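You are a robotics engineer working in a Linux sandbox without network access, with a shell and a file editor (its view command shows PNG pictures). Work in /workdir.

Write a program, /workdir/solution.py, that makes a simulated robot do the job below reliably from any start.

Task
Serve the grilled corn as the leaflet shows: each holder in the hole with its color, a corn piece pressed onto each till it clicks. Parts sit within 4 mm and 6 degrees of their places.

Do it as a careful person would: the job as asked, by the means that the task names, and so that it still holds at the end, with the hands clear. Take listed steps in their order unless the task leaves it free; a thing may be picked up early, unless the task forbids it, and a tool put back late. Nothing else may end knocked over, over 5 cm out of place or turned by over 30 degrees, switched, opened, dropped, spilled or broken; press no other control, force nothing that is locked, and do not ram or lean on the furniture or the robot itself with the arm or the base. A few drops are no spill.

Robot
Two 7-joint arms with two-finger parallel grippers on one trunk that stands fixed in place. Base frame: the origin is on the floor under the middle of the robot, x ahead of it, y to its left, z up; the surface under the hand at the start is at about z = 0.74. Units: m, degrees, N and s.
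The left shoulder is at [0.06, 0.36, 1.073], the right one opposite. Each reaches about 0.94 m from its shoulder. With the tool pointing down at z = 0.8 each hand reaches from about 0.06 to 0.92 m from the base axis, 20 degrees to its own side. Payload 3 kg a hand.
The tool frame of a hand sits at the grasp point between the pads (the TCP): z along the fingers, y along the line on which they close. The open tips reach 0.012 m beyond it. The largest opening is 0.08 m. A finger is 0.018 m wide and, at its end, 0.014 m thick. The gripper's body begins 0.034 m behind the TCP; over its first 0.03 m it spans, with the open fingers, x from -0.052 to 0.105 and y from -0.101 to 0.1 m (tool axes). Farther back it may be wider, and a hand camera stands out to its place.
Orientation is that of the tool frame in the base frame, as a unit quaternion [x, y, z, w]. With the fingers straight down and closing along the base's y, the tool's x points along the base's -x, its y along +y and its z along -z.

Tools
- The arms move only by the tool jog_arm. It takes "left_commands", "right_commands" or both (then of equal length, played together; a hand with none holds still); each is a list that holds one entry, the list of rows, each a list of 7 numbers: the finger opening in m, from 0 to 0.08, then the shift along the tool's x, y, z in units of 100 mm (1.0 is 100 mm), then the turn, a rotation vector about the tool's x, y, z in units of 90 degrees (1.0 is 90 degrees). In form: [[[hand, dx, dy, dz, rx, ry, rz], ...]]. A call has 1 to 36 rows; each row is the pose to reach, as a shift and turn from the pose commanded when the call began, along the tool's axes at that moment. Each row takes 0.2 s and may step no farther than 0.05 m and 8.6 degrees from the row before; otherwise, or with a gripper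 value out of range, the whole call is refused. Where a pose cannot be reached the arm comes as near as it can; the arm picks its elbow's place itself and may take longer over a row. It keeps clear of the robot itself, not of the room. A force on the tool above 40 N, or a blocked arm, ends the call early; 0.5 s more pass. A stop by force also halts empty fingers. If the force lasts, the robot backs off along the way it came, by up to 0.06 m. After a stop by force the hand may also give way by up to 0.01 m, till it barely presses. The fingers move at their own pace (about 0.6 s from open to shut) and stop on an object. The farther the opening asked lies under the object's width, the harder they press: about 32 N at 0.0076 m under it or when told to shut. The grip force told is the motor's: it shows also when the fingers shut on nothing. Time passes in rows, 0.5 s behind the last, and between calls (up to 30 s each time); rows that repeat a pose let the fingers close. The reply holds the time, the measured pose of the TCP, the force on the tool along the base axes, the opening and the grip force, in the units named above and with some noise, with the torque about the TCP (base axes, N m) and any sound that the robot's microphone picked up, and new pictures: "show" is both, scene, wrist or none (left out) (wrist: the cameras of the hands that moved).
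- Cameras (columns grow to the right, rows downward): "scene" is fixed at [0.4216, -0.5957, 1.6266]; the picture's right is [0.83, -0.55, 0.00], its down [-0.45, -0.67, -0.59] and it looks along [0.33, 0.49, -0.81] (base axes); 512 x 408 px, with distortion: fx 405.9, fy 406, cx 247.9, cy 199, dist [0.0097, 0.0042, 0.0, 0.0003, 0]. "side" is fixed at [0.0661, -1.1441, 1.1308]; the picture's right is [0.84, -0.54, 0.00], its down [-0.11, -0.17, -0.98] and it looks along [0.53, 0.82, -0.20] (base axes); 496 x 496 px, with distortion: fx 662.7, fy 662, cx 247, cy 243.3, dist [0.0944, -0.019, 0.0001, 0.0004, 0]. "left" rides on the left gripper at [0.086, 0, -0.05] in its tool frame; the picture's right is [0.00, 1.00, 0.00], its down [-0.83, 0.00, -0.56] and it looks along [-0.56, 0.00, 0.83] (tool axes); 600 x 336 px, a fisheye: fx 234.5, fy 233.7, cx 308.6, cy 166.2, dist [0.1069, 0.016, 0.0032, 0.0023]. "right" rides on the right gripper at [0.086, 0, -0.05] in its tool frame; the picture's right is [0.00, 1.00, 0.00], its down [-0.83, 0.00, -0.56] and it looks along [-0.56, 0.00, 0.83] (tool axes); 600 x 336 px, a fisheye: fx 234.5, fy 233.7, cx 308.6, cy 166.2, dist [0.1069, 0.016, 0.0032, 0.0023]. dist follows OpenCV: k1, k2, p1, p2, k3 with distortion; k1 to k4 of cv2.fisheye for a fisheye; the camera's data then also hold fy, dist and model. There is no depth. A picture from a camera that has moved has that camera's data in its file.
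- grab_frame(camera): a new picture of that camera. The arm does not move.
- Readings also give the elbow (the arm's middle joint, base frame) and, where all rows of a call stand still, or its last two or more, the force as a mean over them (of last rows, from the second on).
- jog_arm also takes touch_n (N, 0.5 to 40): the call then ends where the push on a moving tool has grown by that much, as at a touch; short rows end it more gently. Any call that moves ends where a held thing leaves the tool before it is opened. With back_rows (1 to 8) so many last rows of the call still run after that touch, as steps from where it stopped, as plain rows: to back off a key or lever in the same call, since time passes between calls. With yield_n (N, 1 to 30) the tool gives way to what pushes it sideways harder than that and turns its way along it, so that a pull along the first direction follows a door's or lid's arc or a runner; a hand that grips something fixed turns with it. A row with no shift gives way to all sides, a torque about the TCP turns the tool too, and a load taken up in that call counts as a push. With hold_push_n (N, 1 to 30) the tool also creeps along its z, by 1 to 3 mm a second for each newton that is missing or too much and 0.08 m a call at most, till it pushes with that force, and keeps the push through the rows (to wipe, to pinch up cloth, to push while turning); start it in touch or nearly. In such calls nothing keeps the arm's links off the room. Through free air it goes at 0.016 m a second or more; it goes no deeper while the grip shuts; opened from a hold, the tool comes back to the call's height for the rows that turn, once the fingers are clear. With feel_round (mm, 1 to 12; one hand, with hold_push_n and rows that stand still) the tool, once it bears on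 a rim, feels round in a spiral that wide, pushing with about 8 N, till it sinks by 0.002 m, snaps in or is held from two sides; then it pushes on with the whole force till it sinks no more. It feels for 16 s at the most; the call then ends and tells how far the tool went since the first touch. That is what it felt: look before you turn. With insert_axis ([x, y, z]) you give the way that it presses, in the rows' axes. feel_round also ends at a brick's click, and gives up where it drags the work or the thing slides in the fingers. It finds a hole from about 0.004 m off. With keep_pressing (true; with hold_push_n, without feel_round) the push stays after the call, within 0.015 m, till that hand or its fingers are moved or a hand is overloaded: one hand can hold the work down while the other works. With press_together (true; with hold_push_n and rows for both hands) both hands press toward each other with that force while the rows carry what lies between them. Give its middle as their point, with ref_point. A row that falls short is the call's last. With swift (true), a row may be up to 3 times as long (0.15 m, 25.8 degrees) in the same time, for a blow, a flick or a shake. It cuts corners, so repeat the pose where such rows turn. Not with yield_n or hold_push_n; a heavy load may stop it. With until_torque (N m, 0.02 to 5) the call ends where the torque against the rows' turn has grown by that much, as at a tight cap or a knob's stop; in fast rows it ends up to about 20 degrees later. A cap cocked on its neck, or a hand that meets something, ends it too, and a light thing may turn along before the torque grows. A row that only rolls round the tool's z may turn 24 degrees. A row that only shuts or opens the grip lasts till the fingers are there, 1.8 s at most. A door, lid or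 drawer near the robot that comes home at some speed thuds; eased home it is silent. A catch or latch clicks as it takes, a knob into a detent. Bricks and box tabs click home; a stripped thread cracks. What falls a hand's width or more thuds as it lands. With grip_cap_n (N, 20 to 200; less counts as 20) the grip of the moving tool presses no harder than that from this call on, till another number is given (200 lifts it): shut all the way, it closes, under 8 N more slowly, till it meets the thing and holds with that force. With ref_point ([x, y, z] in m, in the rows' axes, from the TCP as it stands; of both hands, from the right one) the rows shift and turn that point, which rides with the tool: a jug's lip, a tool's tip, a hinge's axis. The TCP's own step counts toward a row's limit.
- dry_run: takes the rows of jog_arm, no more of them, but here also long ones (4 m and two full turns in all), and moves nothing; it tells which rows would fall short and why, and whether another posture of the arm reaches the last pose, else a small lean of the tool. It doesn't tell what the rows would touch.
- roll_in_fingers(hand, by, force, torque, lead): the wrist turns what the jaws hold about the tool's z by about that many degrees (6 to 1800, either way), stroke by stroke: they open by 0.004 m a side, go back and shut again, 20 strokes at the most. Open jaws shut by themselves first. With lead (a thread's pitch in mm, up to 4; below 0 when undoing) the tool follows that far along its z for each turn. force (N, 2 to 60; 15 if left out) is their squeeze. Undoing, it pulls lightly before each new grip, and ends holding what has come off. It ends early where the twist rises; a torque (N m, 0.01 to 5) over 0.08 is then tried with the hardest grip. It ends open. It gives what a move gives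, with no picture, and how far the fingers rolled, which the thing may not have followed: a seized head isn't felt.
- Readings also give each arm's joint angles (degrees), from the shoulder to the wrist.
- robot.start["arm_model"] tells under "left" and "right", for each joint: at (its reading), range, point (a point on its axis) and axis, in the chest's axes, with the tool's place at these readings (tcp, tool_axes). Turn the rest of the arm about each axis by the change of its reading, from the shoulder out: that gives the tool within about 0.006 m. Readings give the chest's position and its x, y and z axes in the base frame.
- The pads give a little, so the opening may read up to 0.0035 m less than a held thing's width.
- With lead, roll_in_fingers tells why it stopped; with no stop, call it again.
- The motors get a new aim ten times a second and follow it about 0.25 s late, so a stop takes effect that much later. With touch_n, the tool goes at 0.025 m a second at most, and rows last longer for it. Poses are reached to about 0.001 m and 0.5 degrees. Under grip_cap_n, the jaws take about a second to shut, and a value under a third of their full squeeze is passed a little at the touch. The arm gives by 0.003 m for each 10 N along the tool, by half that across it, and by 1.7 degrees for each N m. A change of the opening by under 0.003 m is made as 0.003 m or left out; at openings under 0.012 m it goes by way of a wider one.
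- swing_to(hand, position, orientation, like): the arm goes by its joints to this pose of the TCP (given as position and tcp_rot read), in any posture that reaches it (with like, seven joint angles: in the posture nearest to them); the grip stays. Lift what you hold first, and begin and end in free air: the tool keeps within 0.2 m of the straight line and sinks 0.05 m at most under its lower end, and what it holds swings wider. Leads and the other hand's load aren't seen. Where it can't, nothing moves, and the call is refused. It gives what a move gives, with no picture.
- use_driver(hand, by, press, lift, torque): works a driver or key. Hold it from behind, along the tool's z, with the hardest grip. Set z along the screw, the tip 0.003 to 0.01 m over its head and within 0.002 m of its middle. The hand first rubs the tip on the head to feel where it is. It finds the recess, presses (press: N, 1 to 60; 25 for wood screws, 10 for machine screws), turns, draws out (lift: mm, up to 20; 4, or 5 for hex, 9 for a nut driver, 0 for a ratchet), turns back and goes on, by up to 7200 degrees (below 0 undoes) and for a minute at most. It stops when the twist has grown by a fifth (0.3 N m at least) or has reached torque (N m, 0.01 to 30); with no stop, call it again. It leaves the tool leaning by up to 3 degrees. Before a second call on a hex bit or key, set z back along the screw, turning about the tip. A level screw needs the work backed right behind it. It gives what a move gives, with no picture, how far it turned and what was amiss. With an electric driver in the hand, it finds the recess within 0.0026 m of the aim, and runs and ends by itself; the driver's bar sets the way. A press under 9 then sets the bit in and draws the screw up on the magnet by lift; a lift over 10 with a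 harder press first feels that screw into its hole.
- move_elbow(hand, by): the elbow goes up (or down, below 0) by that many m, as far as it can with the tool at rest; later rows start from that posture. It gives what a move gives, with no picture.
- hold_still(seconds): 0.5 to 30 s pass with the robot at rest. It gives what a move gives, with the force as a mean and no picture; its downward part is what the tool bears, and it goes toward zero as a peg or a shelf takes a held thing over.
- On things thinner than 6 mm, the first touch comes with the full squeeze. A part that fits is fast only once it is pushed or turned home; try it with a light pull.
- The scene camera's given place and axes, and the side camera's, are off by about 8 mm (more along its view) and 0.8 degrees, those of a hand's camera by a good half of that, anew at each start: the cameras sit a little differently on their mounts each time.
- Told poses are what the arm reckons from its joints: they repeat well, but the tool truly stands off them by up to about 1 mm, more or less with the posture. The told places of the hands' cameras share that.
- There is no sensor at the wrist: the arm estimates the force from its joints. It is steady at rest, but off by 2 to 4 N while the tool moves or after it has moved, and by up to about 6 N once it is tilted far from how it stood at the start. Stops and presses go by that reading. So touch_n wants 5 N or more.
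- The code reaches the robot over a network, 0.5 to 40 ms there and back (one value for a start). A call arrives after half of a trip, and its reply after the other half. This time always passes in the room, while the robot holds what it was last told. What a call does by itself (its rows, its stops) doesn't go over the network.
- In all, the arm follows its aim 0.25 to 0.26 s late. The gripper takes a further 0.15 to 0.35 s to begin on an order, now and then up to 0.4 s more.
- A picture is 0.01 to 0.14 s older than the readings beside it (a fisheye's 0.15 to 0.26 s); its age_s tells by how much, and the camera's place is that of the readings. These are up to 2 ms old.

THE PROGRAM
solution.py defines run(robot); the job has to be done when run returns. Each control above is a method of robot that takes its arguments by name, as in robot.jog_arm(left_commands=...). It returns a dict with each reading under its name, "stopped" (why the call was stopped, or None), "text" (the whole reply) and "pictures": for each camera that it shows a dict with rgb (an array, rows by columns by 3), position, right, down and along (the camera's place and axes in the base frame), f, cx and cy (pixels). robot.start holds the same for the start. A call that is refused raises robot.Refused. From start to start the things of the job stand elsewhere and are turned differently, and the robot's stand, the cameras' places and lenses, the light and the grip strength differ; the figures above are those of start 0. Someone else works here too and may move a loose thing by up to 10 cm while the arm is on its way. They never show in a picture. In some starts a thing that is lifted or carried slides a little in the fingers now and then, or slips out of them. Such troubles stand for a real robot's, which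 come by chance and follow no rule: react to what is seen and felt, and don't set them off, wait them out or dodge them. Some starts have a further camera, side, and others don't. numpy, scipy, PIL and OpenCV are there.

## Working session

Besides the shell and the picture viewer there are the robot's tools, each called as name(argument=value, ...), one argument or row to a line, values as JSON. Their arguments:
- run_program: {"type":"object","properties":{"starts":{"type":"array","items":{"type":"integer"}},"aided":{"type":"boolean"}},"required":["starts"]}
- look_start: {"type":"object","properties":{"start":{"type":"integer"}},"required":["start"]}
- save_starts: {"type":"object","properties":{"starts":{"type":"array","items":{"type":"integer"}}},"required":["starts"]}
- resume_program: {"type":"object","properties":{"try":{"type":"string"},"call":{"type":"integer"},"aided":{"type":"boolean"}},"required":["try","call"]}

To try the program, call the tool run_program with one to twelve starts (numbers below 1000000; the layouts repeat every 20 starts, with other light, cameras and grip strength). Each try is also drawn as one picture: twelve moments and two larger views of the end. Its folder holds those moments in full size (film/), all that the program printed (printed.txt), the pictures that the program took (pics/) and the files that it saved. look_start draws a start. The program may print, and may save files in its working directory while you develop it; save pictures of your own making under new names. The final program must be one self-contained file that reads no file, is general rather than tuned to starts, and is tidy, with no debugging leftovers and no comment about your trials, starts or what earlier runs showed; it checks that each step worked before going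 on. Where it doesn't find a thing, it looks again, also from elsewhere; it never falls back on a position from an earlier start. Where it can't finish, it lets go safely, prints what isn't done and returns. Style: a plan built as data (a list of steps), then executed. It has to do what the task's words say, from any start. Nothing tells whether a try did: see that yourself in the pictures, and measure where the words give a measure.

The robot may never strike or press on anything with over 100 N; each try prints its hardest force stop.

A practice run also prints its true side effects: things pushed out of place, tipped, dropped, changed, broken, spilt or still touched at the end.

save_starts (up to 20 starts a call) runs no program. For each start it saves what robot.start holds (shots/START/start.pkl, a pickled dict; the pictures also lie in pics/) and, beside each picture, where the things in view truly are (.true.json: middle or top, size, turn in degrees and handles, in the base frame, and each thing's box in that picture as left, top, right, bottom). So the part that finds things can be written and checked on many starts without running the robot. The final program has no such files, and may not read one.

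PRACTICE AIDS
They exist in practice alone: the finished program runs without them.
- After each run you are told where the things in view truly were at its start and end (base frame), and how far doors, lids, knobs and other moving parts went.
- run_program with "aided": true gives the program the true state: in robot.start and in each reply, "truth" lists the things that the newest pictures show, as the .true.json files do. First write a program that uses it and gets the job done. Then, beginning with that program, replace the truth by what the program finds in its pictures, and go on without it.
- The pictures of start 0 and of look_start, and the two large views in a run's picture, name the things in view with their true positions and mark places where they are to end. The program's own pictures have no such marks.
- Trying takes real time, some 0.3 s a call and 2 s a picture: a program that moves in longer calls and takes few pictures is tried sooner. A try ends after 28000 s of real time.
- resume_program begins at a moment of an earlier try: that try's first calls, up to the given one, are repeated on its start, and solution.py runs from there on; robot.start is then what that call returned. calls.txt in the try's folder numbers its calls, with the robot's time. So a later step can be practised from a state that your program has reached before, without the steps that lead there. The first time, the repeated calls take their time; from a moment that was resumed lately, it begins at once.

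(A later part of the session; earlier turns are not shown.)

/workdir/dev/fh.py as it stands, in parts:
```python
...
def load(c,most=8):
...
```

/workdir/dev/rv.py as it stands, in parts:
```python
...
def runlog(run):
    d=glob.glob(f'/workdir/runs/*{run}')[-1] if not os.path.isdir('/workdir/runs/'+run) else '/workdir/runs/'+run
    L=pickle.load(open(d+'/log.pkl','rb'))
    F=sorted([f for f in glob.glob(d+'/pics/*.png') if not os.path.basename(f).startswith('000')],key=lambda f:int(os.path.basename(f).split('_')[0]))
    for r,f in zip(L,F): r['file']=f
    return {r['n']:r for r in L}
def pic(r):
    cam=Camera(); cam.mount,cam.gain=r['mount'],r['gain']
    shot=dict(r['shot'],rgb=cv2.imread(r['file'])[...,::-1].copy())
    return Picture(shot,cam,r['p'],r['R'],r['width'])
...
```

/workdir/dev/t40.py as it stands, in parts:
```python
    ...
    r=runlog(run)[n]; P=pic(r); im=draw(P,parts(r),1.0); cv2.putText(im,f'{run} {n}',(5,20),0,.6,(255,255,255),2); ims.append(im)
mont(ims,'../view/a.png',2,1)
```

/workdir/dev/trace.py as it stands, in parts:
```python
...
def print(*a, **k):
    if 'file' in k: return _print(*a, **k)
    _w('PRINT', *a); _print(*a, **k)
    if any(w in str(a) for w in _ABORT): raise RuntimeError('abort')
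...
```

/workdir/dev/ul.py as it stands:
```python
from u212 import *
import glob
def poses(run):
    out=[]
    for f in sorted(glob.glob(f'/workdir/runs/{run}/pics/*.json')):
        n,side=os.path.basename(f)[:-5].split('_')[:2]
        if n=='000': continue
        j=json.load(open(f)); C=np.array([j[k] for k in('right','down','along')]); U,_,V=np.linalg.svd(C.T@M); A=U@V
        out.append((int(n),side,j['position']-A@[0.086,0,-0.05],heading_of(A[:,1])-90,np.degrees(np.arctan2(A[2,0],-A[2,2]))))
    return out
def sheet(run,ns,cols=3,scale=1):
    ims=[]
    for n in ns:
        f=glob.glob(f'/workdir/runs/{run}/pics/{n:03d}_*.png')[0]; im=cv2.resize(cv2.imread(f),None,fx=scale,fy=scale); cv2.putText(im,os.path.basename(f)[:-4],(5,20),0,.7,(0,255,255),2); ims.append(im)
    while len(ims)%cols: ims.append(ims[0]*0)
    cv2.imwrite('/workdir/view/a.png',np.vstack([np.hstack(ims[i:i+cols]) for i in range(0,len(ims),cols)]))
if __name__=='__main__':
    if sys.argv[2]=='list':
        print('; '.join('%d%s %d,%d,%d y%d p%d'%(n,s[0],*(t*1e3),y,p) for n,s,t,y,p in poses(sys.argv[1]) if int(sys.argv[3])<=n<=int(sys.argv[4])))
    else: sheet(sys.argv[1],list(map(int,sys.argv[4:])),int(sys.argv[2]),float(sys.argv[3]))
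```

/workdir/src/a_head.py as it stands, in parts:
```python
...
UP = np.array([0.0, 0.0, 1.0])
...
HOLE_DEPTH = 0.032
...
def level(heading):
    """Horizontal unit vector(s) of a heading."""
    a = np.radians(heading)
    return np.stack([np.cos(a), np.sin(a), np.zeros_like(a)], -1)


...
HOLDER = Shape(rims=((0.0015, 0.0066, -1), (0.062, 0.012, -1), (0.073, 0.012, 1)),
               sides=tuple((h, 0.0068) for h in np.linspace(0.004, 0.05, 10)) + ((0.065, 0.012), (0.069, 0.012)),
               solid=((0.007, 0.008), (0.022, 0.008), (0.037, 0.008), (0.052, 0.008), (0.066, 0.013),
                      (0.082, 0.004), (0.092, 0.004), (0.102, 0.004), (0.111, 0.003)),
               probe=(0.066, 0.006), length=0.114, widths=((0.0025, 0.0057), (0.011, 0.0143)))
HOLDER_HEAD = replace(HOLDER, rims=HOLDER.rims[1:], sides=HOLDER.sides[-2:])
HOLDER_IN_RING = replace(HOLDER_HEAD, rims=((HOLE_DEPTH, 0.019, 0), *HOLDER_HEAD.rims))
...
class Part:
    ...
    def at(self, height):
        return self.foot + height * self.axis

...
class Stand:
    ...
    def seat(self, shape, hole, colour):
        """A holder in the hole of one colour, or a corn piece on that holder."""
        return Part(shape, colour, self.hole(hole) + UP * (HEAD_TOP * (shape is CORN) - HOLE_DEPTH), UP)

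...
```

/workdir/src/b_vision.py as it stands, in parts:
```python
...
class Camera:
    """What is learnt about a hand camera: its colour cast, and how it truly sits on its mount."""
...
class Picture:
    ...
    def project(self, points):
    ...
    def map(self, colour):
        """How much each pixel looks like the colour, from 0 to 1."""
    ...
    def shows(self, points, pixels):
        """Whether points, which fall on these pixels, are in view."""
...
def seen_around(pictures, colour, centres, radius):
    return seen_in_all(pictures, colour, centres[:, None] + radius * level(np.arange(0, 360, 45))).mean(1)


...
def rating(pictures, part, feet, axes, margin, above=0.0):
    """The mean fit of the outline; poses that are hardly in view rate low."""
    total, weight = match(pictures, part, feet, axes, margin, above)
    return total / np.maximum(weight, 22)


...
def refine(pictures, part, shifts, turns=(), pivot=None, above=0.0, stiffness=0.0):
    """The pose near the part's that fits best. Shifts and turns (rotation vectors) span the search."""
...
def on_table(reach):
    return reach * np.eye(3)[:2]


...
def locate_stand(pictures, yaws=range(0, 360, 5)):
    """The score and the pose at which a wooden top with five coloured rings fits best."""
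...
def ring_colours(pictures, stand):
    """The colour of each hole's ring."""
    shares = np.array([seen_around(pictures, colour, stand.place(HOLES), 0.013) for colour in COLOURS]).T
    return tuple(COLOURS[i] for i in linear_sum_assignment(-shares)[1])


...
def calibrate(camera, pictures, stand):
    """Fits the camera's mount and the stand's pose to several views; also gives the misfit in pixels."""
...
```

run_program(
  starts=[516,517,518,519,520,521,522,523,524,525,526,527],
)

```text
start 516: the program ran to its end; ended at 500 s after 311 calls; force stops 0; side effects: none; picture: runs/037_start516/film.png
truly, at the start (base frame, m): corn stand middle [0.599, -0.009, 0.763], turned -2.0 degrees; red corn holder middle [0.594, 0.329, 0.801], turned -77.0 degrees; white corn holder middle [0.739, 0.24, 0.801], turned -77.0 degrees; blue corn holder middle [0.622, 0.212, 0.801], turned -77.0 degrees; green corn holder middle [0.711, 0.357, 0.801], turned -77.0 degrees; purple corn holder middle [0.666, 0.285, 0.801], turned -77.0 degrees; grilled corn piece middle [0.717, -0.277, 0.78], turned 82.0 degrees; grilled corn piece middle [0.698, -0.407, 0.78], turned 82.0 degrees; grilled corn piece middle [0.642, -0.332, 0.78], turned 82.0 degrees; grilled corn piece middle [0.587, -0.257, 0.78], turned 82.0 degrees; grilled corn piece middle [0.548, -0.387, 0.768], turned -70.0 degrees; brown prep tray middle [0.642, -0.332, 0.745], turned -98.0 degrees; black prep tray middle [0.666, 0.285, 0.752], turned -77.0 degrees; napkin middle [0.626, -0.634, 0.757], its own corners [[0.604, -0.635, 0.74], [0.558, -0.707, 0.741], [0.653, -0.636, 0.741], [0.661, -0.51, 0.743]], 23% lying open
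truly, at the end (base frame, m): corn stand middle [0.599, -0.009, 0.763], turned -2.0 degrees; red corn holder middle [0.48, 0.02, 0.812], turned -112.0 degrees; white corn holder middle [0.539, -0.032, 0.812], turned -90.0 degrees; blue corn holder middle [0.6, 0.016, 0.812], turned -95.0 degrees; green corn holder middle [0.658, -0.037, 0.812], turned -96.0 degrees; purple corn holder middle [0.72, 0.011, 0.812], turned -98.0 degrees; grilled corn piece middle [0.72, 0.011, 0.865], turned 103.0 degrees; grilled corn piece middle [0.539, -0.032, 0.865], turned 120.0 degrees; grilled corn piece middle [0.6, 0.016, 0.865], turned 80.0 degrees; grilled corn piece middle [0.658, -0.037, 0.865], turned 113.0 degrees; grilled corn piece middle [0.48, 0.02, 0.865], turned 1.0 degrees; napkin middle [0.626, -0.634, 0.757], its own corners [[0.604, -0.635, 0.74], [0.558, -0.707, 0.741], [0.653, -0.636, 0.741], [0.661, -0.51, 0.743]], 23% lying open
The corn is served.

start 517: the program ran to its end; ended at 581 s after 341 calls; force stops 0; side effects: none; picture: runs/037_start517/film.png
truly, at the start (base frame, m): corn stand middle [0.696, -0.065, 0.763], turned 87.0 degrees; red corn holder middle [0.661, 0.334, 0.801], turned -85.0 degrees; white corn holder middle [0.792, 0.226, 0.801], turned -85.0 degrees; blue corn holder middle [0.673, 0.215, 0.801], turned -85.0 degrees; green corn holder middle [0.781, 0.346, 0.801], turned -85.0 degrees; purple corn holder middle [0.727, 0.28, 0.801], turned -85.0 degrees; grilled corn piece middle [0.787, -0.335, 0.78], turned 89.0 degrees; grilled corn piece middle [0.785, -0.467, 0.78], turned 89.0 degrees; grilled corn piece middle [0.72, -0.4, 0.78], turned 89.0 degrees; grilled corn piece middle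 [0.655, -0.333, 0.78], turned 89.0 degrees; grilled corn piece middle [0.557, -0.34, 0.764], turned 114.0 degrees; black prep tray middle [0.727, 0.28, 0.752], turned -85.0 degrees; brown prep tray middle [0.72, -0.4, 0.745], turned -91.0 degrees
truly, at the end (base frame, m): corn stand middle [0.696, -0.065, 0.763], turned 87.0 degrees; red corn holder middle [0.666, -0.184, 0.812], turned -109.0 degrees; white corn holder middle [0.718, -0.126, 0.812], turned -111.0 degrees; blue corn holder middle [0.672, -0.064, 0.812], turned -75.0 degrees; green corn holder middle [0.724, -0.006, 0.812], turned -113.0 degrees; purple corn holder middle [0.677, 0.056, 0.812], turned -104.0 degrees; grilled corn piece middle [0.724, -0.006, 0.865], turned 115.0 degrees; grilled corn piece middle [0.672, -0.064, 0.865], turned -176.0 degrees; grilled corn piece middle [0.718, -0.126, 0.865], turned 113.0 degrees; grilled corn piece middle [0.677, 0.056, 0.865], turned 78.0 degrees; grilled corn piece middle [0.666, -0.184, 0.865], turned -171.0 degrees
fetch: the corn part is not between the fingers
The corn is served.

start 518: the program ran to its end; ended at 508 s after 309 calls; force stops 0; side effects: none; picture: runs/037_start518/film.png
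truly, at the start (base frame, m): corn stand middle [0.673, 0.02, 0.763], turned 37.0 degrees; red corn holder middle [0.627, 0.415, 0.801], turned -66.0 degrees; white corn holder middle [0.785, 0.353, 0.801], turned -66.0 degrees; blue corn holder middle [0.676, 0.305, 0.801], turned -66.0 degrees; green corn holder middle [0.737, 0.463, 0.801], turned -66.0 degrees; purple corn holder middle [0.706, 0.384, 0.801], turned -66.0 degrees; grilled corn piece middle [0.77, -0.195, 0.78], turned 95.0 degrees; grilled corn piece middle [0.78, -0.326, 0.78], turned 95.0 degrees; grilled corn piece middle [0.709, -0.266, 0.78], turned 95.0 degrees; grilled corn piece middle [0.638, -0.205, 0.78], turned 95.0 degrees; grilled corn piece middle [0.642, -0.301, 0.768], turned -100.0 degrees; brown prep tray middle [0.709, -0.266, 0.745], turned -85.0 degrees; black prep tray middle [0.706, 0.384, 0.752], turned -66.0 degrees
truly, at the end (base frame, m): corn stand middle [0.673, 0.02, 0.763], turned 37.0 degrees; red corn holder middle [0.562, -0.032, 0.812], turned -110.0 degrees; white corn holder middle [0.64, -0.036, 0.812], turned -99.0 degrees; blue corn holder middle [0.658, 0.04, 0.812], turned -104.0 degrees; green corn holder middle [0.736, 0.036, 0.812], turned -101.0 degrees; purple corn holder middle [0.754, 0.112, 0.812], turned -117.0 degrees; grilled corn piece middle [0.754, 0.112, 0.865], turned -169.0 degrees; grilled corn piece middle [0.64, -0.036, 0.865], turned 121.0 degrees; grilled corn piece middle [0.658, 0.04, 0.865], turned 119.0 degrees; grilled corn piece middle [0.736, 0.036, 0.865], turned 155.0 degrees; grilled corn piece middle [0.562, -0.032, 0.865], turned 45.0 degrees; napkin middle [0.676, -0.584, 0.757], its own corners [[0.654, -0.585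, 0.74], [0.609, -0.657, 0.741], [0.703, -0.586, 0.741], [0.711, -0.46, 0.743]], 23% lying open
The corn is served.

start 519: the program ran to its end; ended at 580 s after 349 calls; force stops 0; side effects: none; picture: runs/037_start519/film.png
truly, at the start (base frame, m): corn stand middle [0.62, 0.061, 0.763], turned -169.0 degrees; red corn holder middle [0.583, 0.46, 0.801], turned -80.0 degrees; white corn holder middle [0.723, 0.364, 0.801], turned -80.0 degrees; blue corn holder middle [0.605, 0.342, 0.801], turned -80.0 degrees; green corn holder middle [0.701, 0.482, 0.801], turned -80.0 degrees; purple corn holder middle [0.653, 0.412, 0.801], turned -80.0 degrees; grilled corn piece middle [0.727, -0.185, 0.78], turned 77.0 degrees; grilled corn piece middle [0.697, -0.313, 0.78], turned 77.0 degrees; grilled corn piece middle [0.648, -0.234, 0.78], turned 77.0 degrees; grilled corn piece middle [0.598, -0.155, 0.78], turned 77.0 degrees; grilled corn piece middle [0.56, -0.268, 0.768], turned 57.0 degrees; brown prep tray middle [0.648, -0.234, 0.745], turned -103.0 degrees; black prep tray middle [0.653, 0.412, 0.752], turned -80.0 degrees; napkin middle [0.626, -0.534, 0.757], its own corners [[0.604, -0.535, 0.74], [0.558, -0.607, 0.741], [0.653, -0.536, 0.741], [0.661, -0.41, 0.743]], 23% lying open
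truly, at the end (base frame, m): corn stand middle [0.62, 0.061, 0.763], turned -169.0 degrees; red corn holder middle [0.743, 0.061, 0.812], turned -115.0 degrees; white corn holder middle [0.673, 0.098, 0.812], turned -104.0 degrees; blue corn holder middle [0.625, 0.037, 0.812], turned -78.0 degrees; green corn holder middle [0.556, 0.074, 0.812], turned -121.0 degrees; purple corn holder middle [0.507, 0.013, 0.812], turned -152.0 degrees; grilled corn piece middle [0.743, 0.061, 0.865], turned 94.0 degrees; grilled corn piece middle [0.556, 0.074, 0.865], turned 85.0 degrees; grilled corn piece middle [0.625, 0.037, 0.865], turned 115.0 degrees; grilled corn piece middle [0.673, 0.098, 0.865], turned 98.0 degrees; grilled corn piece middle [0.507, 0.013, 0.865], turned -159.0 degrees; napkin middle [0.626, -0.534, 0.757], its own corners [[0.604, -0.535, 0.74], [0.558, -0.607, 0.741], [0.653, -0.536, 0.741], [0.661, -0.41, 0.743]], 23% lying open; black prep tray middle [0.653, 0.412, 0.752], turned -80.0 degrees
deliver: the part is not seen at its place
The corn is served.

start 520: the program ran to its end; ended at 497 s after 310 calls; force stops 0; side effects: none; picture: runs/037_start520/film.png
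truly, at the start (base frame, m): corn stand middle [0.703, -0.05, 0.763], turned 55.0 degrees; red corn holder middle [0.649, 0.355, 0.801], turned -88.0 degrees; white corn holder middle [0.774, 0.241, 0.801], turned -88.0 degrees; blue corn holder middle [0.654, 0.235, 0.801], turned -88.0 degrees; green corn holder middle [0.769, 0.36, 0.801], turned -88.0 degrees; purple corn holder middle [0.711, 0.298, 0.801], turned -88.0 degrees; grilled corn piece middle [0.784, -0.324, 0.78], turned 90.0 degrees; grilled corn piece middle [0.784, -0.456, 0.78], turned 90.0 degrees; grilled corn piece middle [0.718, -0.39, 0.78], turned 90.0 degrees; grilled corn piece middle [0.652, -0.324, 0.78], turned 90.0 degrees; grilled corn piece middle [0.523, -0.376, 0.764], turned 70.0 degrees; black prep tray middle [0.711, 0.298, 0.752], turned -88.0 degrees; brown prep tray middle [0.718, -0.39, 0.745], turned -90.0 degrees
truly, at the end (base frame, m): corn stand middle [0.703, -0.05, 0.763], turned 55.0 degrees; red corn holder middle [0.614, -0.135, 0.812], turned -128.0 degrees; white corn holder middle [0.69, -0.114, 0.812], turned -100.0 degrees; blue corn holder middle [0.682, -0.036, 0.812], turned -105.0 degrees; green corn holder middle [0.758, -0.015, 0.812], turned -146.0 degrees; purple corn holder middle [0.751, 0.063, 0.812], turned -105.0 degrees; grilled corn piece middle [0.751, 0.063, 0.865], turned 104.0 degrees; grilled corn piece middle [0.69, -0.114, 0.865], turned 149.0 degrees; grilled corn piece middle [0.682, -0.036, 0.865], turned 123.0 degrees; grilled corn piece middle [0.758, -0.015, 0.865], turned 142.0 degrees; grilled corn piece middle [0.614, -0.135, 0.865], turned -98.0 degrees
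The corn is served.

start 521: the program ran to its end; ended at 525 s after 319 calls; force stops 0; side effects: none; picture: runs/037_start521/film.png
truly, at the start (base frame, m): corn stand middle [0.631, 0.002, 0.763], turned 169.0 degrees; red corn holder middle [0.621, 0.44, 0.801], turned -98.0 degrees; white corn holder middle [0.723, 0.304, 0.801], turned -98.0 degrees; blue corn holder middle [0.604, 0.321, 0.801], turned -98.0 degrees; green corn holder middle [0.74, 0.423, 0.801], turned -98.0 degrees; purple corn holder middle [0.672, 0.372, 0.801], turned -98.0 degrees; grilled corn piece middle [0.739, -0.197, 0.78], turned 87.0 degrees; grilled corn piece middle [0.731, -0.329, 0.78], turned 87.0 degrees; grilled corn piece middle [0.669, -0.259, 0.78], turned 87.0 degrees; grilled corn piece middle [0.607, -0.189, 0.78], turned 87.0 degrees; grilled corn piece middle [0.593, -0.34, 0.768], turned 145.0 degrees; black prep tray middle [0.672, 0.372, 0.752], turned -98.0 degrees; brown prep tray middle [0.669, -0.259, 0.745], turned -93.0 degrees; corn leaflet middle [0.913, 0.08, 0.873], turned -90.0 degrees
truly, at the end (base frame, m): corn stand middle [0.631, 0.002, 0.763], turned 169.0 degrees; red corn holder middle [0.744, -0.045, 0.812], turned -136.0 degrees; white corn holder middle [0.694, 0.016, 0.812], turned -122.0 degrees; blue corn holder middle [0.626, -0.023, 0.812], turned -128.0 degrees; green corn holder middle [0.576, 0.038, 0.812], turned -136.0 degrees; purple corn holder middle [0.508, 0.0, 0.812], turned -124.0 degrees; grilled corn piece middle [0.744, -0.045, 0.865], turned 99.0 degrees; grilled corn piece middle [0.576, 0.038, 0.865], turned 76.0 degrees; grilled corn piece middle [0.626, -0.023, 0.865],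 turned 107.0 degrees; grilled corn piece middle [0.694, 0.016, 0.865], turned 105.0 degrees; grilled corn piece middle [0.508, 0.0, 0.865], turned 116.0 degrees; napkin middle [0.626, -0.534, 0.757], its own corners [[0.604, -0.535, 0.74], [0.559, -0.607, 0.741], [0.653, -0.536, 0.741], [0.661, -0.41, 0.743]], 23% lying open; black prep tray middle [0.672, 0.371, 0.752], turned -98.0 degrees
The corn is served.

start 522: the program ran to its end; ended at 492 s after 307 calls; force stops 0; side effects: none; picture: runs/037_start522/film.png
truly, at the start (base frame, m): corn stand middle [0.619, -0.008, 0.763], turned -169.0 degrees; red corn holder middle [0.616, 0.4, 0.801], turned -92.0 degrees; white corn holder middle [0.732, 0.276, 0.801], turned -92.0 degrees; blue corn holder middle [0.612, 0.28, 0.801], turned -92.0 degrees; green corn holder middle [0.736, 0.396, 0.801], turned -92.0 degrees; purple corn holder middle [0.674, 0.338, 0.801], turned -92.0 degrees; grilled corn piece middle [0.739, -0.243, 0.78], turned 84.0 degrees; grilled corn piece middle [0.725, -0.374, 0.78], turned 84.0 degrees; grilled corn piece middle [0.666, -0.302, 0.78], turned 84.0 degrees; grilled corn piece middle [0.608, -0.229, 0.78], turned 84.0 degrees; grilled corn piece middle [0.608, -0.373, 0.768], turned -60.0 degrees; brown prep tray middle [0.666, -0.302, 0.745], turned -96.0 degrees; black prep tray middle [0.674, 0.338, 0.752], turned -92.0 degrees
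truly, at the end (base frame, m): corn stand middle [0.619, -0.008, 0.763], turned -169.0 degrees; red corn holder middle [0.741, -0.009, 0.812], turned -124.0 degrees; white corn holder middle [0.672, 0.028, 0.812], turned -113.0 degrees; blue corn holder middle [0.623, -0.032, 0.812], turned -89.0 degrees; green corn holder middle [0.555, 0.005, 0.812], turned -101.0 degrees; purple corn holder middle [0.506, -0.055, 0.812], turned -133.0 degrees; grilled corn piece middle [0.741, -0.009, 0.865], turned 102.0 degrees; grilled corn piece middle [0.555, 0.005, 0.865], turned 107.0 degrees; grilled corn piece middle [0.623, -0.032, 0.865], turned 109.0 degrees; grilled corn piece middle [0.672, 0.028, 0.865], turned 103.0 degrees; grilled corn piece middle [0.506, -0.055, 0.865], turned 15.0 degrees; napkin middle [0.626, -0.634, 0.757], its own corners [[0.604, -0.635, 0.74], [0.559, -0.707, 0.741], [0.653, -0.636, 0.741], [0.661, -0.51, 0.743]], 23% lying open
The corn is served.

start 523: the program ran to its end; ended at 522 s after 317 calls; force stops 0; side effects: none; picture: runs/037_start523/film.png
truly, at the start (base frame, m): corn stand middle [0.623, 0.031, 0.763], turned 77.0 degrees; red corn holder middle [0.569, 0.4, 0.801], turned -76.0 degrees; white corn holder middle [0.714, 0.313, 0.801], turned -76.0 degrees; blue corn holder middle [0.598, 0.284, 0.801], turned -76.0 degrees; green corn holder middle [0.685, 0.43, 0.801], turned -76.0 degrees; purple corn holder middle [0.641, 0.357, 0.801], turned -76.0 degrees; grilled corn piece middle [0.745, -0.23, 0.78], turned 88.0 degrees; grilled corn piece middle [0.741, -0.362, 0.78], turned 88.0 degrees; grilled corn piece middle [0.677, -0.294, 0.78], turned 88.0 degrees; grilled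 corn piece middle [0.613, -0.225, 0.78], turned 88.0 degrees; grilled corn piece middle [0.459, -0.244, 0.764], turned 163.0 degrees; brown prep tray middle [0.677, -0.294, 0.745], turned -92.0 degrees; black prep tray middle [0.641, 0.357, 0.752], turned -76.0 degrees; napkin middle [0.626, -0.584, 0.757], its own corners [[0.604, -0.585, 0.74], [0.559, -0.657, 0.741], [0.653, -0.586, 0.741], [0.661, -0.46, 0.743]], 23% lying open
truly, at the end (base frame, m): corn stand middle [0.623, 0.031, 0.763], turned 77.0 degrees; red corn holder middle [0.573, -0.081, 0.812], turned -106.0 degrees; white corn holder middle [0.635, -0.033, 0.812], turned -107.0 degrees; blue corn holder middle [0.599, 0.037, 0.812], turned -98.0 degrees; green corn holder middle [0.661, 0.084, 0.812], turned -108.0 degrees; purple corn holder middle [0.626, 0.154, 0.812], turned -96.0 degrees; grilled corn piece middle [0.661, 0.084, 0.865], turned 143.0 degrees; grilled corn piece middle [0.635, -0.033, 0.865], turned 163.0 degrees; grilled corn piece middle [0.599, 0.037, 0.865], turned 119.0 degrees; grilled corn piece middle [0.626, 0.154, 0.865], turned 132.0 degrees; grilled corn piece middle [0.573, -0.081, 0.865], turned -115.0 degrees; napkin middle [0.626, -0.584, 0.757], its own corners [[0.604, -0.585, 0.74], [0.559, -0.657, 0.741], [0.653, -0.586, 0.741], [0.661, -0.46, 0.743]], 23% lying open; black prep tray middle [0.641, 0.357, 0.752], turned -76.0 degrees
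The corn is served.

start 524: the program ran to its end; ended at 656 s after 388 calls; force stops 0; side effects: none; picture: runs/037_start524/film.png
truly, at the start (base frame, m): corn stand middle [0.681, -0.203, 0.763], turned 15.0 degrees; red corn holder middle [0.643, 0.272, 0.801], turned -79.0 degrees; white corn holder middle [0.784, 0.177, 0.801], turned -79.0 degrees; blue corn holder middle [0.666, 0.154, 0.801], turned -79.0 degrees; green corn holder middle [0.761, 0.295, 0.801], turned -79.0 degrees; purple corn holder middle [0.713, 0.225, 0.801], turned -79.0 degrees; grilled corn piece middle [0.784, -0.374, 0.78], turned 90.0 degrees; grilled corn piece middle [0.784, -0.506, 0.78], turned 90.0 degrees; grilled corn piece middle [0.718, -0.44, 0.78], turned 90.0 degrees; grilled corn piece middle [0.652, -0.374, 0.78], turned 90.0 degrees; grilled corn piece middle [0.522, -0.505, 0.764], turned 55.0 degrees
truly, at the end (base frame, m): corn stand middle [0.681, -0.203, 0.763], turned 15.0 degrees; red corn holder middle [0.558, -0.21, 0.812], turned -119.0 degrees; white corn holder middle [0.629, -0.242, 0.812], turned -110.0 degrees; blue corn holder middle [0.675, -0.179, 0.812], turned -102.0 degrees; green corn holder middle [0.746, -0.211, 0.812], turned -127.0 degrees; purple corn holder middle [0.79, -0.147, 0.812], turned -130.0 degrees; grilled corn piece middle [0.79, -0.147, 0.865], turned 108.0 degrees; grilled corn piece middle [0.629, -0.242, 0.865], turned 114.0 degrees; grilled corn piece middle [0.675, -0.179, 0.865], turned 114.0 degrees; grilled corn piece middle [0.746, -0.211, 0.865], turned 104.0 degrees; grilled corn piece middle [0.558, -0.21, 0.865], turned -106.0 degrees
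The corn is served.

start 525: the program ran to its end; ended at 541 s after 327 calls; force stops 0; side effects: none; picture: runs/037_start525/film.png
truly, at the start (base frame, m): corn stand middle [0.7, 0.026, 0.763], turned 144.0 degrees; red corn holder middle [0.718, 0.414, 0.801], turned -102.0 degrees; white corn holder middle [0.811, 0.272, 0.801], turned -102.0 degrees; blue corn holder middle [0.693, 0.297, 0.801], turned -102.0 degrees; green corn holder middle [0.835, 0.39, 0.801], turned -102.0 degrees; purple corn holder middle [0.764, 0.343, 0.801], turned -102.0 degrees; grilled corn piece middle [0.823, -0.202, 0.78], turned 94.0 degrees; grilled corn piece middle [0.832, -0.333, 0.78], turned 94.0 degrees; grilled corn piece middle [0.762, -0.272, 0.78], turned 94.0 degrees; grilled corn piece middle [0.692, -0.21, 0.78], turned 94.0 degrees; grilled corn piece middle [0.719, -0.348, 0.768], turned 78.0 degrees; brown prep tray middle [0.762, -0.272, 0.745], turned -86.0 degrees; black prep tray middle [0.764, 0.343, 0.752], turned -102.0 degrees; napkin middle [0.726, -0.584, 0.757], its own corners [[0.704, -0.585, 0.74], [0.659, -0.657, 0.741], [0.753, -0.586, 0.741], [0.761, -0.46, 0.743]], 23% lying open
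truly, at the end (base frame, m): corn stand middle [0.7, 0.026, 0.763], turned 144.0 degrees; red corn holder middle [0.782, -0.065, 0.812], turned -107.0 degrees; white corn holder middle [0.764, 0.01, 0.812], turned -121.0 degrees; blue corn holder middle [0.686, 0.006, 0.812], turned -126.0 degrees; green corn holder middle [0.666, 0.081, 0.812], turned -129.0 degrees; purple corn holder middle [0.588, 0.076, 0.812], turned -128.0 degrees; grilled corn piece middle [0.764, 0.01, 0.865], turned 95.0 degrees; grilled corn piece middle [0.686, 0.006, 0.865], turned 63.0 degrees; grilled corn piece middle [0.666, 0.081, 0.865], turned 108.0 degrees; grilled corn piece middle [0.782, -0.065, 0.865], turned 147.0 degrees; grilled corn piece middle [0.588, 0.076, 0.865], turned -135.0 degrees; napkin middle [0.726, -0.584, 0.757], its own corners [[0.704, -0.585, 0.74], [0.659, -0.657, 0.741], [0.753, -0.586, 0.741], [0.761, -0.46, 0.743]], 23% lying open
The corn is served.

start 526: the program ran to its end; ended at 562 s after 342 calls; force stops 0; side effects: none; picture: runs/037_start526/film.png
truly, at the start (base frame, m): corn stand middle [0.61, -0.005, 0.763], turned 83.0 degrees; red corn holder middle [0.579, 0.347, 0.801], turned -85.0 degrees; white corn holder middle [0.709, 0.239, 0.801], turned -85.0 degrees; blue corn holder middle [0.59, 0.228, 0.801], turned -85.0 degrees; green corn holder middle [0.698, 0.358, 0.801], turned -85.0 degrees; purple corn holder middle [0.644, 0.293, 0.801], turned -85.0 degrees; grilled corn piece middle [0.702, -0.248, 0.78], turned 98.0 degrees; grilled corn piece middle [0.721, -0.379, 0.78], turned 98.0 degrees; grilled corn piece middle [0.647, -0.323, 0.78], turned 98.0 degrees; grilled corn piece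 middle [0.572, -0.267, 0.78], turned 98.0 degrees; grilled corn piece middle [0.613, -0.4, 0.768], turned 54.0 degrees; black prep tray middle [0.644, 0.293, 0.752], turned -85.0 degrees; brown prep tray middle [0.647, -0.323, 0.745], turned -82.0 degrees; corn leaflet middle [0.911, -0.002, 0.873], turned -91.0 degrees; napkin middle [0.626, -0.634, 0.757], its own corners [[0.604, -0.635, 0.74], [0.559, -0.707, 0.741], [0.653, -0.636, 0.741], [0.661, -0.51, 0.743]], 23% lying open
truly, at the end (base frame, m): corn stand middle [0.61, -0.005, 0.763], turned 83.0 degrees; red corn holder middle [0.57, -0.121, 0.812], turned -97.0 degrees; white corn holder middle [0.627, -0.068, 0.812], turned -112.0 degrees; blue corn holder middle [0.585, -0.002, 0.812], turned -89.0 degrees; green corn holder middle [0.643, 0.051, 0.812], turned -111.0 degrees; purple corn holder middle [0.601, 0.117, 0.812], turned -103.0 degrees; grilled corn piece middle [0.601, 0.117, 0.865], turned 130.0 degrees; grilled corn piece middle [0.585, -0.002, 0.865], turned 179.0 degrees; grilled corn piece middle [0.627, -0.068, 0.865], turned -164.0 degrees; grilled corn piece middle [0.643, 0.051, 0.865], turned 169.0 degrees; grilled corn piece middle [0.57, -0.121, 0.865], turned -94.0 degrees; napkin middle [0.626, -0.634, 0.757], its own corners [[0.604, -0.635, 0.74], [0.559, -0.707, 0.741], [0.653, -0.636, 0.741], [0.661, -0.51, 0.743]], 23% lying open
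deliver: the part met something on its way down
The corn is served.

start 527: the program ran to its end; ended at 558 s after 332 calls; force stops 0; side effects: none; picture: runs/037_start527/film.png
truly, at the start (base frame, m): corn stand middle [0.606, -0.098, 0.763], turned -168.0 degrees; red corn holder middle [0.598, 0.305, 0.801], turned -88.0 degrees; white corn holder middle [0.722, 0.189, 0.801], turned -88.0 degrees; blue corn holder middle [0.602, 0.185, 0.801], turned -88.0 degrees; green corn holder middle [0.718, 0.309, 0.801], turned -88.0 degrees; purple corn holder middle [0.66, 0.247, 0.801], turned -88.0 degrees; grilled corn piece middle [0.737, -0.291, 0.78], turned 87.0 degrees; grilled corn piece middle [0.731, -0.423, 0.78], turned 87.0 degrees; grilled corn piece middle [0.668, -0.354, 0.78], turned 87.0 degrees; grilled corn piece middle [0.605, -0.285, 0.78], turned 87.0 degrees; grilled corn piece middle [0.574, -0.396, 0.768], turned 72.0 degrees; black prep tray middle [0.66, 0.247, 0.752], turned -88.0 degrees; brown prep tray middle [0.668, -0.354, 0.745], turned -93.0 degrees; corn leaflet middle [0.907, -0.094, 0.873], turned -89.0 degrees
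truly, at the end (base frame, m): corn stand middle [0.606, -0.098, 0.763], turned -168.0 degrees; red corn holder middle [0.728, -0.098, 0.812], turned -116.0 degrees; white corn holder middle [0.659, -0.062, 0.812], turned -112.0 degrees; blue corn holder middle [0.61, -0.123, 0.812], turned -109.0 degrees; green corn holder middle [0.542, -0.086, 0.812], turned -157.0 degrees; purple corn holder middle [0.493, -0.148, 0.812], turned -127.0 degrees; grilled corn piece middle [0.728, -0.098, 0.865], turned 103.0 degrees; grilled corn piece middle [0.542, -0.086, 0.865], turned 108.0 degrees; grilled corn piece middle [0.61, -0.123, 0.865], turned 110.0 degrees; grilled corn piece middle [0.659, -0.062, 0.865], turned 88.0 degrees; grilled corn piece middle [0.493, -0.148, 0.865], turned -84.0 degrees
The corn is served.
```

```bash
cd /workdir/dev; for s in 519 526; do python3 ul.py 037_start$s list 55 400 | sed 's/ p0//g' | cut -c1-2300; echo; done; cat u212.py | head -30
```

```text
56l 583,462,902 y10; 62l 582,461,833 y11; 66l 582,462,873 y11; 74l 741,61,929 y-23; 86l 742,61,918 y-23; 89l 589,103,1020 y-54; 92l 574,39,1021 y26; 94l 681,440,1020 y0; 97l 660,140,1029 y0 p9; 99l 499,220,1031 y0 p14; 104r 680,-439,1021 y0; 106r 659,-140,1031 y0 p9; 108r 501,-219,1031 y0 p14; 114l 722,364,902 y0; 118l 721,364,832 y0; 121l 721,364,871 y0; 126l 673,98,928 y-23; 137l 673,98,917 y-23; 141l 605,343,902 y-1; 144l 605,343,832 y-1; 147l 604,343,872 y-1; 152l 625,38,928 y0; 163l 625,37,917 y0; 167l 702,483,901 y10; 170l 701,483,832 y11; 173l 700,483,872 y11; 179l 555,75,929 y-30; 190l 555,75,918 y-29; 193l 652,413,903 y5; 196l 651,413,832 y5; 200l 652,414,873 y4; 206l 506,15,929 y-67; 217l 505,14,918 y-67; 223r 715,-187,880 y14 p-8; 227r 726,-185,795 y14 p-8; 230r 727,-184,835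 y14 p-8; 234r 741,61,968 y31 p-8; 244r 741,59,958 y31 p-7; 252l 597,-154,879 y-43; 258l 599,-155,795 y-44; 261l 598,-155,835 y-44; 265l 677,96,967 y-23; 276l 677,97,957 y-23; 283r 647,-233,879 y-2; 286r 648,-234,796 y-3; 289r 648,-234,835 y-3; 293r 625,38,967 y35; 304r 624,37,958 y35; 308r 696,-313,880 y4; 311r 698,-313,794 y4; 315r 698,-314,834 y4; 319r 558,75,967 y11; 328r 558,74,956 y11; 332r 512,-339,871 y57; 340l 605,-195,871 y-122; 348r 596,-192,824 y57 p48; 351r 562,-247,769 y57 p48; 354r 561,-246,808 y57 p48; 359r 717,-90,840 y22 p-41; 371r 719,-89,878 y22; 374r 717,-89,793 y22; 377r 718,-89,833 y22; 383r 506,13,966 y40; 392r 506,13,956 y39

57l 710,238,902 y-10; 61l 710,238,832 y-10; 64l 709,238,871 y-10; 70l 627,-68,928 y-37; 82l 628,-69,916 y-37; 86l 580,347,903 y-1; 90l 579,347,833 y-1; 93l 579,347,872 y-1; 99l 569,-120,929 y-13; 107l 582,36,1021 y-56; 109l 563,-25,1021 y22; 113l 570,-121,928 y-13; 124l 570,-121,918 y-13; 128l 697,358,903 y0; 133l 698,358,832 y0; 136l 698,358,872 y0; 141l 643,49,927 y-28; 150l 643,51,916 y-27; 153l 590,227,902 y-14; 157l 591,227,832 y-14; 160l 591,227,872 y-14; 164l 586,-2,928 y-19; 175l 586,-2,917 y-19; 179l 645,292,902 y-6; 184l 644,292,832 y-6; 187l 644,292,872 y-6; 192l 602,116,928 y-24; 203l 601,116,917 y-24; 209r 702,-247,880 y9; 213r 702,-248,795 y9; 216r 702,-249,835 y10; 219r 601,116,969 y41; 229r 600,117,957 y41; 234r 571,-267,880 y10; 237r 573,-267,795 y10; 240r 573,-267,835 y10; 246r 643,54,967 y80; 255r 642,53,958 y80 p-1; 261r 647,-322,880 y-71; 264r 645,-323,795 y-71; 267r 645,-322,835 y-71; 273r 629,-66,967 y27; 285r 628,-67,956 y27; 289r 722,-379,880 y-1; 293r 721,-379,795 y-1; 296r 722,-379,834 y-1; 301r 586,-1,967 y79; 312r 584,0,957 y79; 316r 562,-467,870 y53; 320r 607,-392,853 y55; 323r 606,-394,768 y54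; 326r 606,-394,808 y54; 331r 480,-360,811 y0; 341r 563,-360,823 y0 p48; 345r 499,-362,767 y-1 p48; 348r 498,-362,807 y-1 p48; 352r 478,-363,841 y75 p-40; 363r 480,-360,878 y0; 366r 481,-361,793 y0; 369r 481,-360,833 y0; 374r 570,-121,967 y25; 384r 570,-119,957 y24

import sys, json, cv2, numpy as np
sys.path.insert(0,'/workdir'); sys.path.insert(0,'/workdir/dev')
import importlib, os
S=importlib.import_module(os.environ.get('SOL','solution_030')); globals().update({k:v for k,v in vars(S).items() if not k.startswith('__')})
np.set_printoptions(suppress=True,precision=2,linewidth=200)
M=np.array([[0,1,0],[-0.83,0,-0.56],[-0.56,0,0.83]]); M=unit(M)
def load(run,n,side,cam,opening):
    j=json.load(open(f'/workdir/runs/{run}/pics/{n:03d}_{side}.json'))
    shot={k:np.array(v) if isinstance(v,list) else v for k,v in j.items()}
    shot['rgb']=cv2.imread(f'/workdir/runs/{run}/pics/{n:03d}_{side}.png')[...,::-1].copy()
    C=np.array([shot[k] for k in('right','down','along')])
    A=C.T@M
    U,_,V=np.linalg.svd(A); A=U@V
    tcp=shot['position']-A@[0.086,0,-0.05]
    return Picture(shot,cam,tcp,A,opening)
if __name__=='__main__':
    run='030_start212'; cam=Camera()
    sv=[load(run,n,'left',cam,0.08) for n in (6,9,12)]
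    sc,stand=locate_stand(sv); stand=replace(stand,colours=ring_colours(sv,stand))
    close=[load(run,n,'left',cam,0.08) for n in (15,17,20,22,25)]
    stand,mis=calibrate(cam,close,stand); print(stand,mis,cam.mount*1000)
    for n in (56,60,64,70,82,86,90,93,98,111,113,117,129,131,135):
        p=load(run,n,'left',cam,0.03); print(n,p.tcp*1000,heading_of(p.axes[:,1])-90,np.degrees(np.arctan2(p.axes[2,0],-p.axes[2,2])))
    p=load(run,86,'left',cam,0.03)
    p90=load(run,90,'left',cam,0.03)
    h=Part(HOLDER,'white',at_height(p90.tcp,TRAY_FLOOR),UP)
    seen=settle([p],h,0.012); print('seen',seen.foot*1000,seen.score)
    there=refine([p90],seen,on_table(0.006),above=hidden_under(seen)); print('there',there.foot*1000,there.score)
    g=spike_grip(0); g=g.shut_on(seen,p90.tcp,p90.axes); print(g)
    for n in (93,98,111,113,117,129,131,135):
```

```bash
cd /workdir/dev; cat > t42.py <<'E'
import os; os.environ['SOL']='solution_036'
from ul import *
def calib(run,side='left'):
    ns=[n for n,s,*_ in poses(run) if s==side]; cam=Camera()
    sv=[load(run,n,side,cam,0.08) for n in ns[:3]]
    sc,stand=locate_stand(sv); stand=replace(stand,colours=ring_colours(sv,stand))
    stand,mis=calibrate(cam,[load(run,n,side,cam,0.08) for n in ns[3:8]],stand); return cam,stand
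if __name__=='__main__':
    run='037_start519'; cam,stand=calib(run)
    for ns,w in (([86],.024),([89,92],.024)):
        P=[load(run,n,'left',cam,w) for n in ns]; seat=stand.seat(HOLDER,'red','red')
        seen=refine(P,replace(seat,shape=HOLDER_IN_RING),on_table(.004))
        print(ns,seen.score,(seen.foot-seat.foot)*1e3,rating(P,replace(seen,shape=HOLDER_HEAD),seen.foot[None],UP[None],3.0),seen_around(P,'red',seen.at(HOLE_DEPTH)[None],0.004))
    sheet(run,[74,86],2); a=cv2.imread('../view/a.png'); sheet('037_start526',[99,113],2); cv2.imwrite('../view/a.png',np.vstack([a,cv2.imread('../view/a.png')]))
E
python3 t42.py; sed -n '97,103p' ../runs/037_start526/calls.txt
```

```text
[86] 0.5430481 [0.4  0.56 0.  ] [0.32] [0.92]
[89, 92] 0.87216187 [0.2  0.18 0.  ] [0.86] [0.98]
97 170.1 s jog_arm
98 172.1 s jog_arm
99 173.4 s jog_arm
100 174.6 s jog_arm
101 175.3 s jog_arm
102 176.5 s jog_arm
103 180.2 s jog_arm
```

View /workdir/view/a.png

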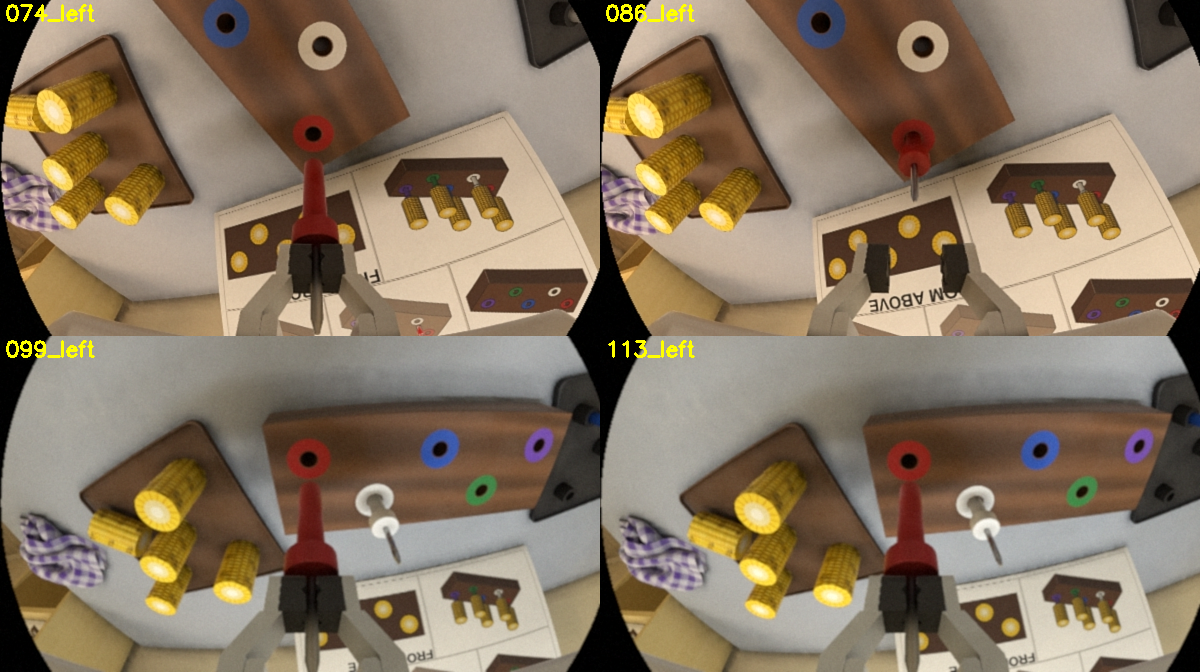

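```bash
cd /workdir/dev; cat > t43.py <<'E'
from t42 import *
run='037_start519'; cam,stand=calib(run); print(cam.gain)
P=load(run,86,'left',cam,.024); hsv=cv2.cvtColor(cv2.GaussianBlur(P.rgb,(0,0),.6),cv2.COLOR_RGB2HSV)
for name,(x,y) in dict(head=(322,165),head2=(305,162),ring=(298,135),wood=(280,110),wood2=(340,130),woodedge=(312,172)).items(): print(name,hsv[y,x],P.shot['rgb'][y,x])
c=lambda im:cv2.resize(im[105:205,265:365],None,fx=4,fy=4,interpolation=cv2.INTER_NEAREST)
cv2.imwrite('../view/a.png',np.hstack([c(P.shot['rgb'][...,::-1]),c(np.dstack([P.map('red')*255]*3).astype(np.uint8))]))
E
python3 t43.py
```

```text
[1.02 1.1  1.19]
head [7.85 0.75 0.45] [113  38  26]
head2 [8.23 0.77 0.44] [111  34  22]
ring [7.48 0.84 0.4 ] [101  25  14]
wood [23.3   0.4   0.37] [93 65 49]
wood2 [23.98  0.5   0.3 ] [75 48 32]
woodedge [14.91  0.42  0.35] [81 49 37]
```

View /workdir/view/a.png

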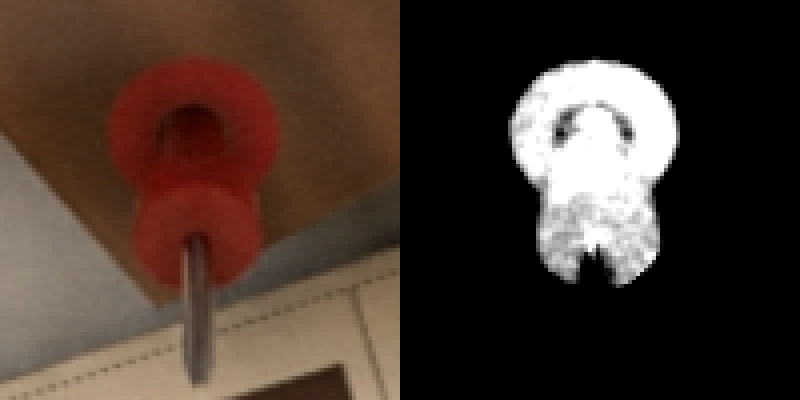

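```bash
cd /workdir/dev; cat > t44.py <<'E'
from rv import *
from multiprocessing import Pool
def one(d):
    try: L=runlog(os.path.basename(d))
    except Exception: return None
    R,W=[],[]
    for n,r in L.items():
        for tag,ps in r['notes']:
            c,ring,col,foot,axis,sc=ps[-1] if ps else (1,)*6
            if c or ring or col!='red' or axis[2]<.99 or sc<.5 or tag not in('seated','sight','there'): continue
            P=pic(r); hsv=cv2.cvtColor(cv2.GaussianBlur(P.rgb,(0,0),.6),cv2.COLOR_RGB2HSV)
            def at(pts):
                px=P.project(pts); ok=P.shows(pts,px)>.9; px=px[ok].round().astype(int); v=hsv[px[:,1],px[:,0]]; v[:,0]=(v[:,0]+180)%360-180; return v
            v=at(foot+.074*UP+.008*level(np.arange(0,360,20)))
            if len(v)>5: R.append(np.median(v,0))
            if tag=='seated':
                v=at(foot+HOLE_DEPTH*UP+.026*level(np.arange(0,360,10))); W.append(v[(abs(v[:,0]-15)<25)&(v[:,1]>.2)])
    return os.path.basename(d),np.array(R),np.concatenate(W) if W else np.zeros((0,3))
if __name__=='__main__':
    with Pool(2) as p: A=[a for a in p.map(one,sorted(glob.glob('/workdir/runs/0[12][0-9]_*')+glob.glob('/workdir/runs/03[3-5]_*'))) if a and len(a[1])]
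    R=np.concatenate([a[1] for a in A]); W=np.concatenate([a[2] for a in A]); print(len(A),len(R),len(W))
    hb=np.arange(-10,30,2.5); sb=np.arange(.3,1.01,.1)
    for X in (R,W): print('hue',hb); print(np.histogram2d(X[:,1],X[:,0],[sb,hb])[0].astype(int))
E
python3 t44.py
```

```text
105 361 5148
hue [-10.   -7.5  -5.   -2.5   0.    2.5   5.    7.5  10.   12.5  15.   17.5  20.   22.5  25.   27.5]
[[  0   0   0   0   0   0   0   0   0   0   0   0   0   0   0]
 [  0   0   0   0   0   0   0   0   0   0   0   0   0   0   0]
 [  0   0   0   0   1   0   0   0   0   1   0   0   0   0   0]
 [  0   0   0   0   3  25   0   5  14   0   0   0   0   0   0]
 [  0   0   0   0   0  50 116  32  40   0   0   0   0   0   0]
 [  0   0   0   0   0   0  58  14   2   0   0   0   0   0   0]
 [  0   0   0   0   0   0   0   0   0   0   0   0   0   0   0]]
hue [-10.   -7.5  -5.   -2.5   0.    2.5   5.    7.5  10.   12.5  15.   17.5  20.   22.5  25.   27.5]
[[  0   0   0   0   0   1   1   4   5  11  15 104 274 152  15]
 [  0   0   0   0   0   4  11   7  12  10   7  26 272 809 247]
 [  0   0   0   0   5   8  19  22  18  14  18  11  50 494 783]
 [  0   0   0   0  30  45  31  26  18  14   8   9   3  61 391]
 [  0   0   0   0   4 111 289  90   9   1   0   0   1   0   0]
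 [  0   0   0   0   0  14 170  38   2   0   0   0   0   0   0]
 [  0   0   0   0   0   0   1   0   0   0   0   0   0   0   0]]
```

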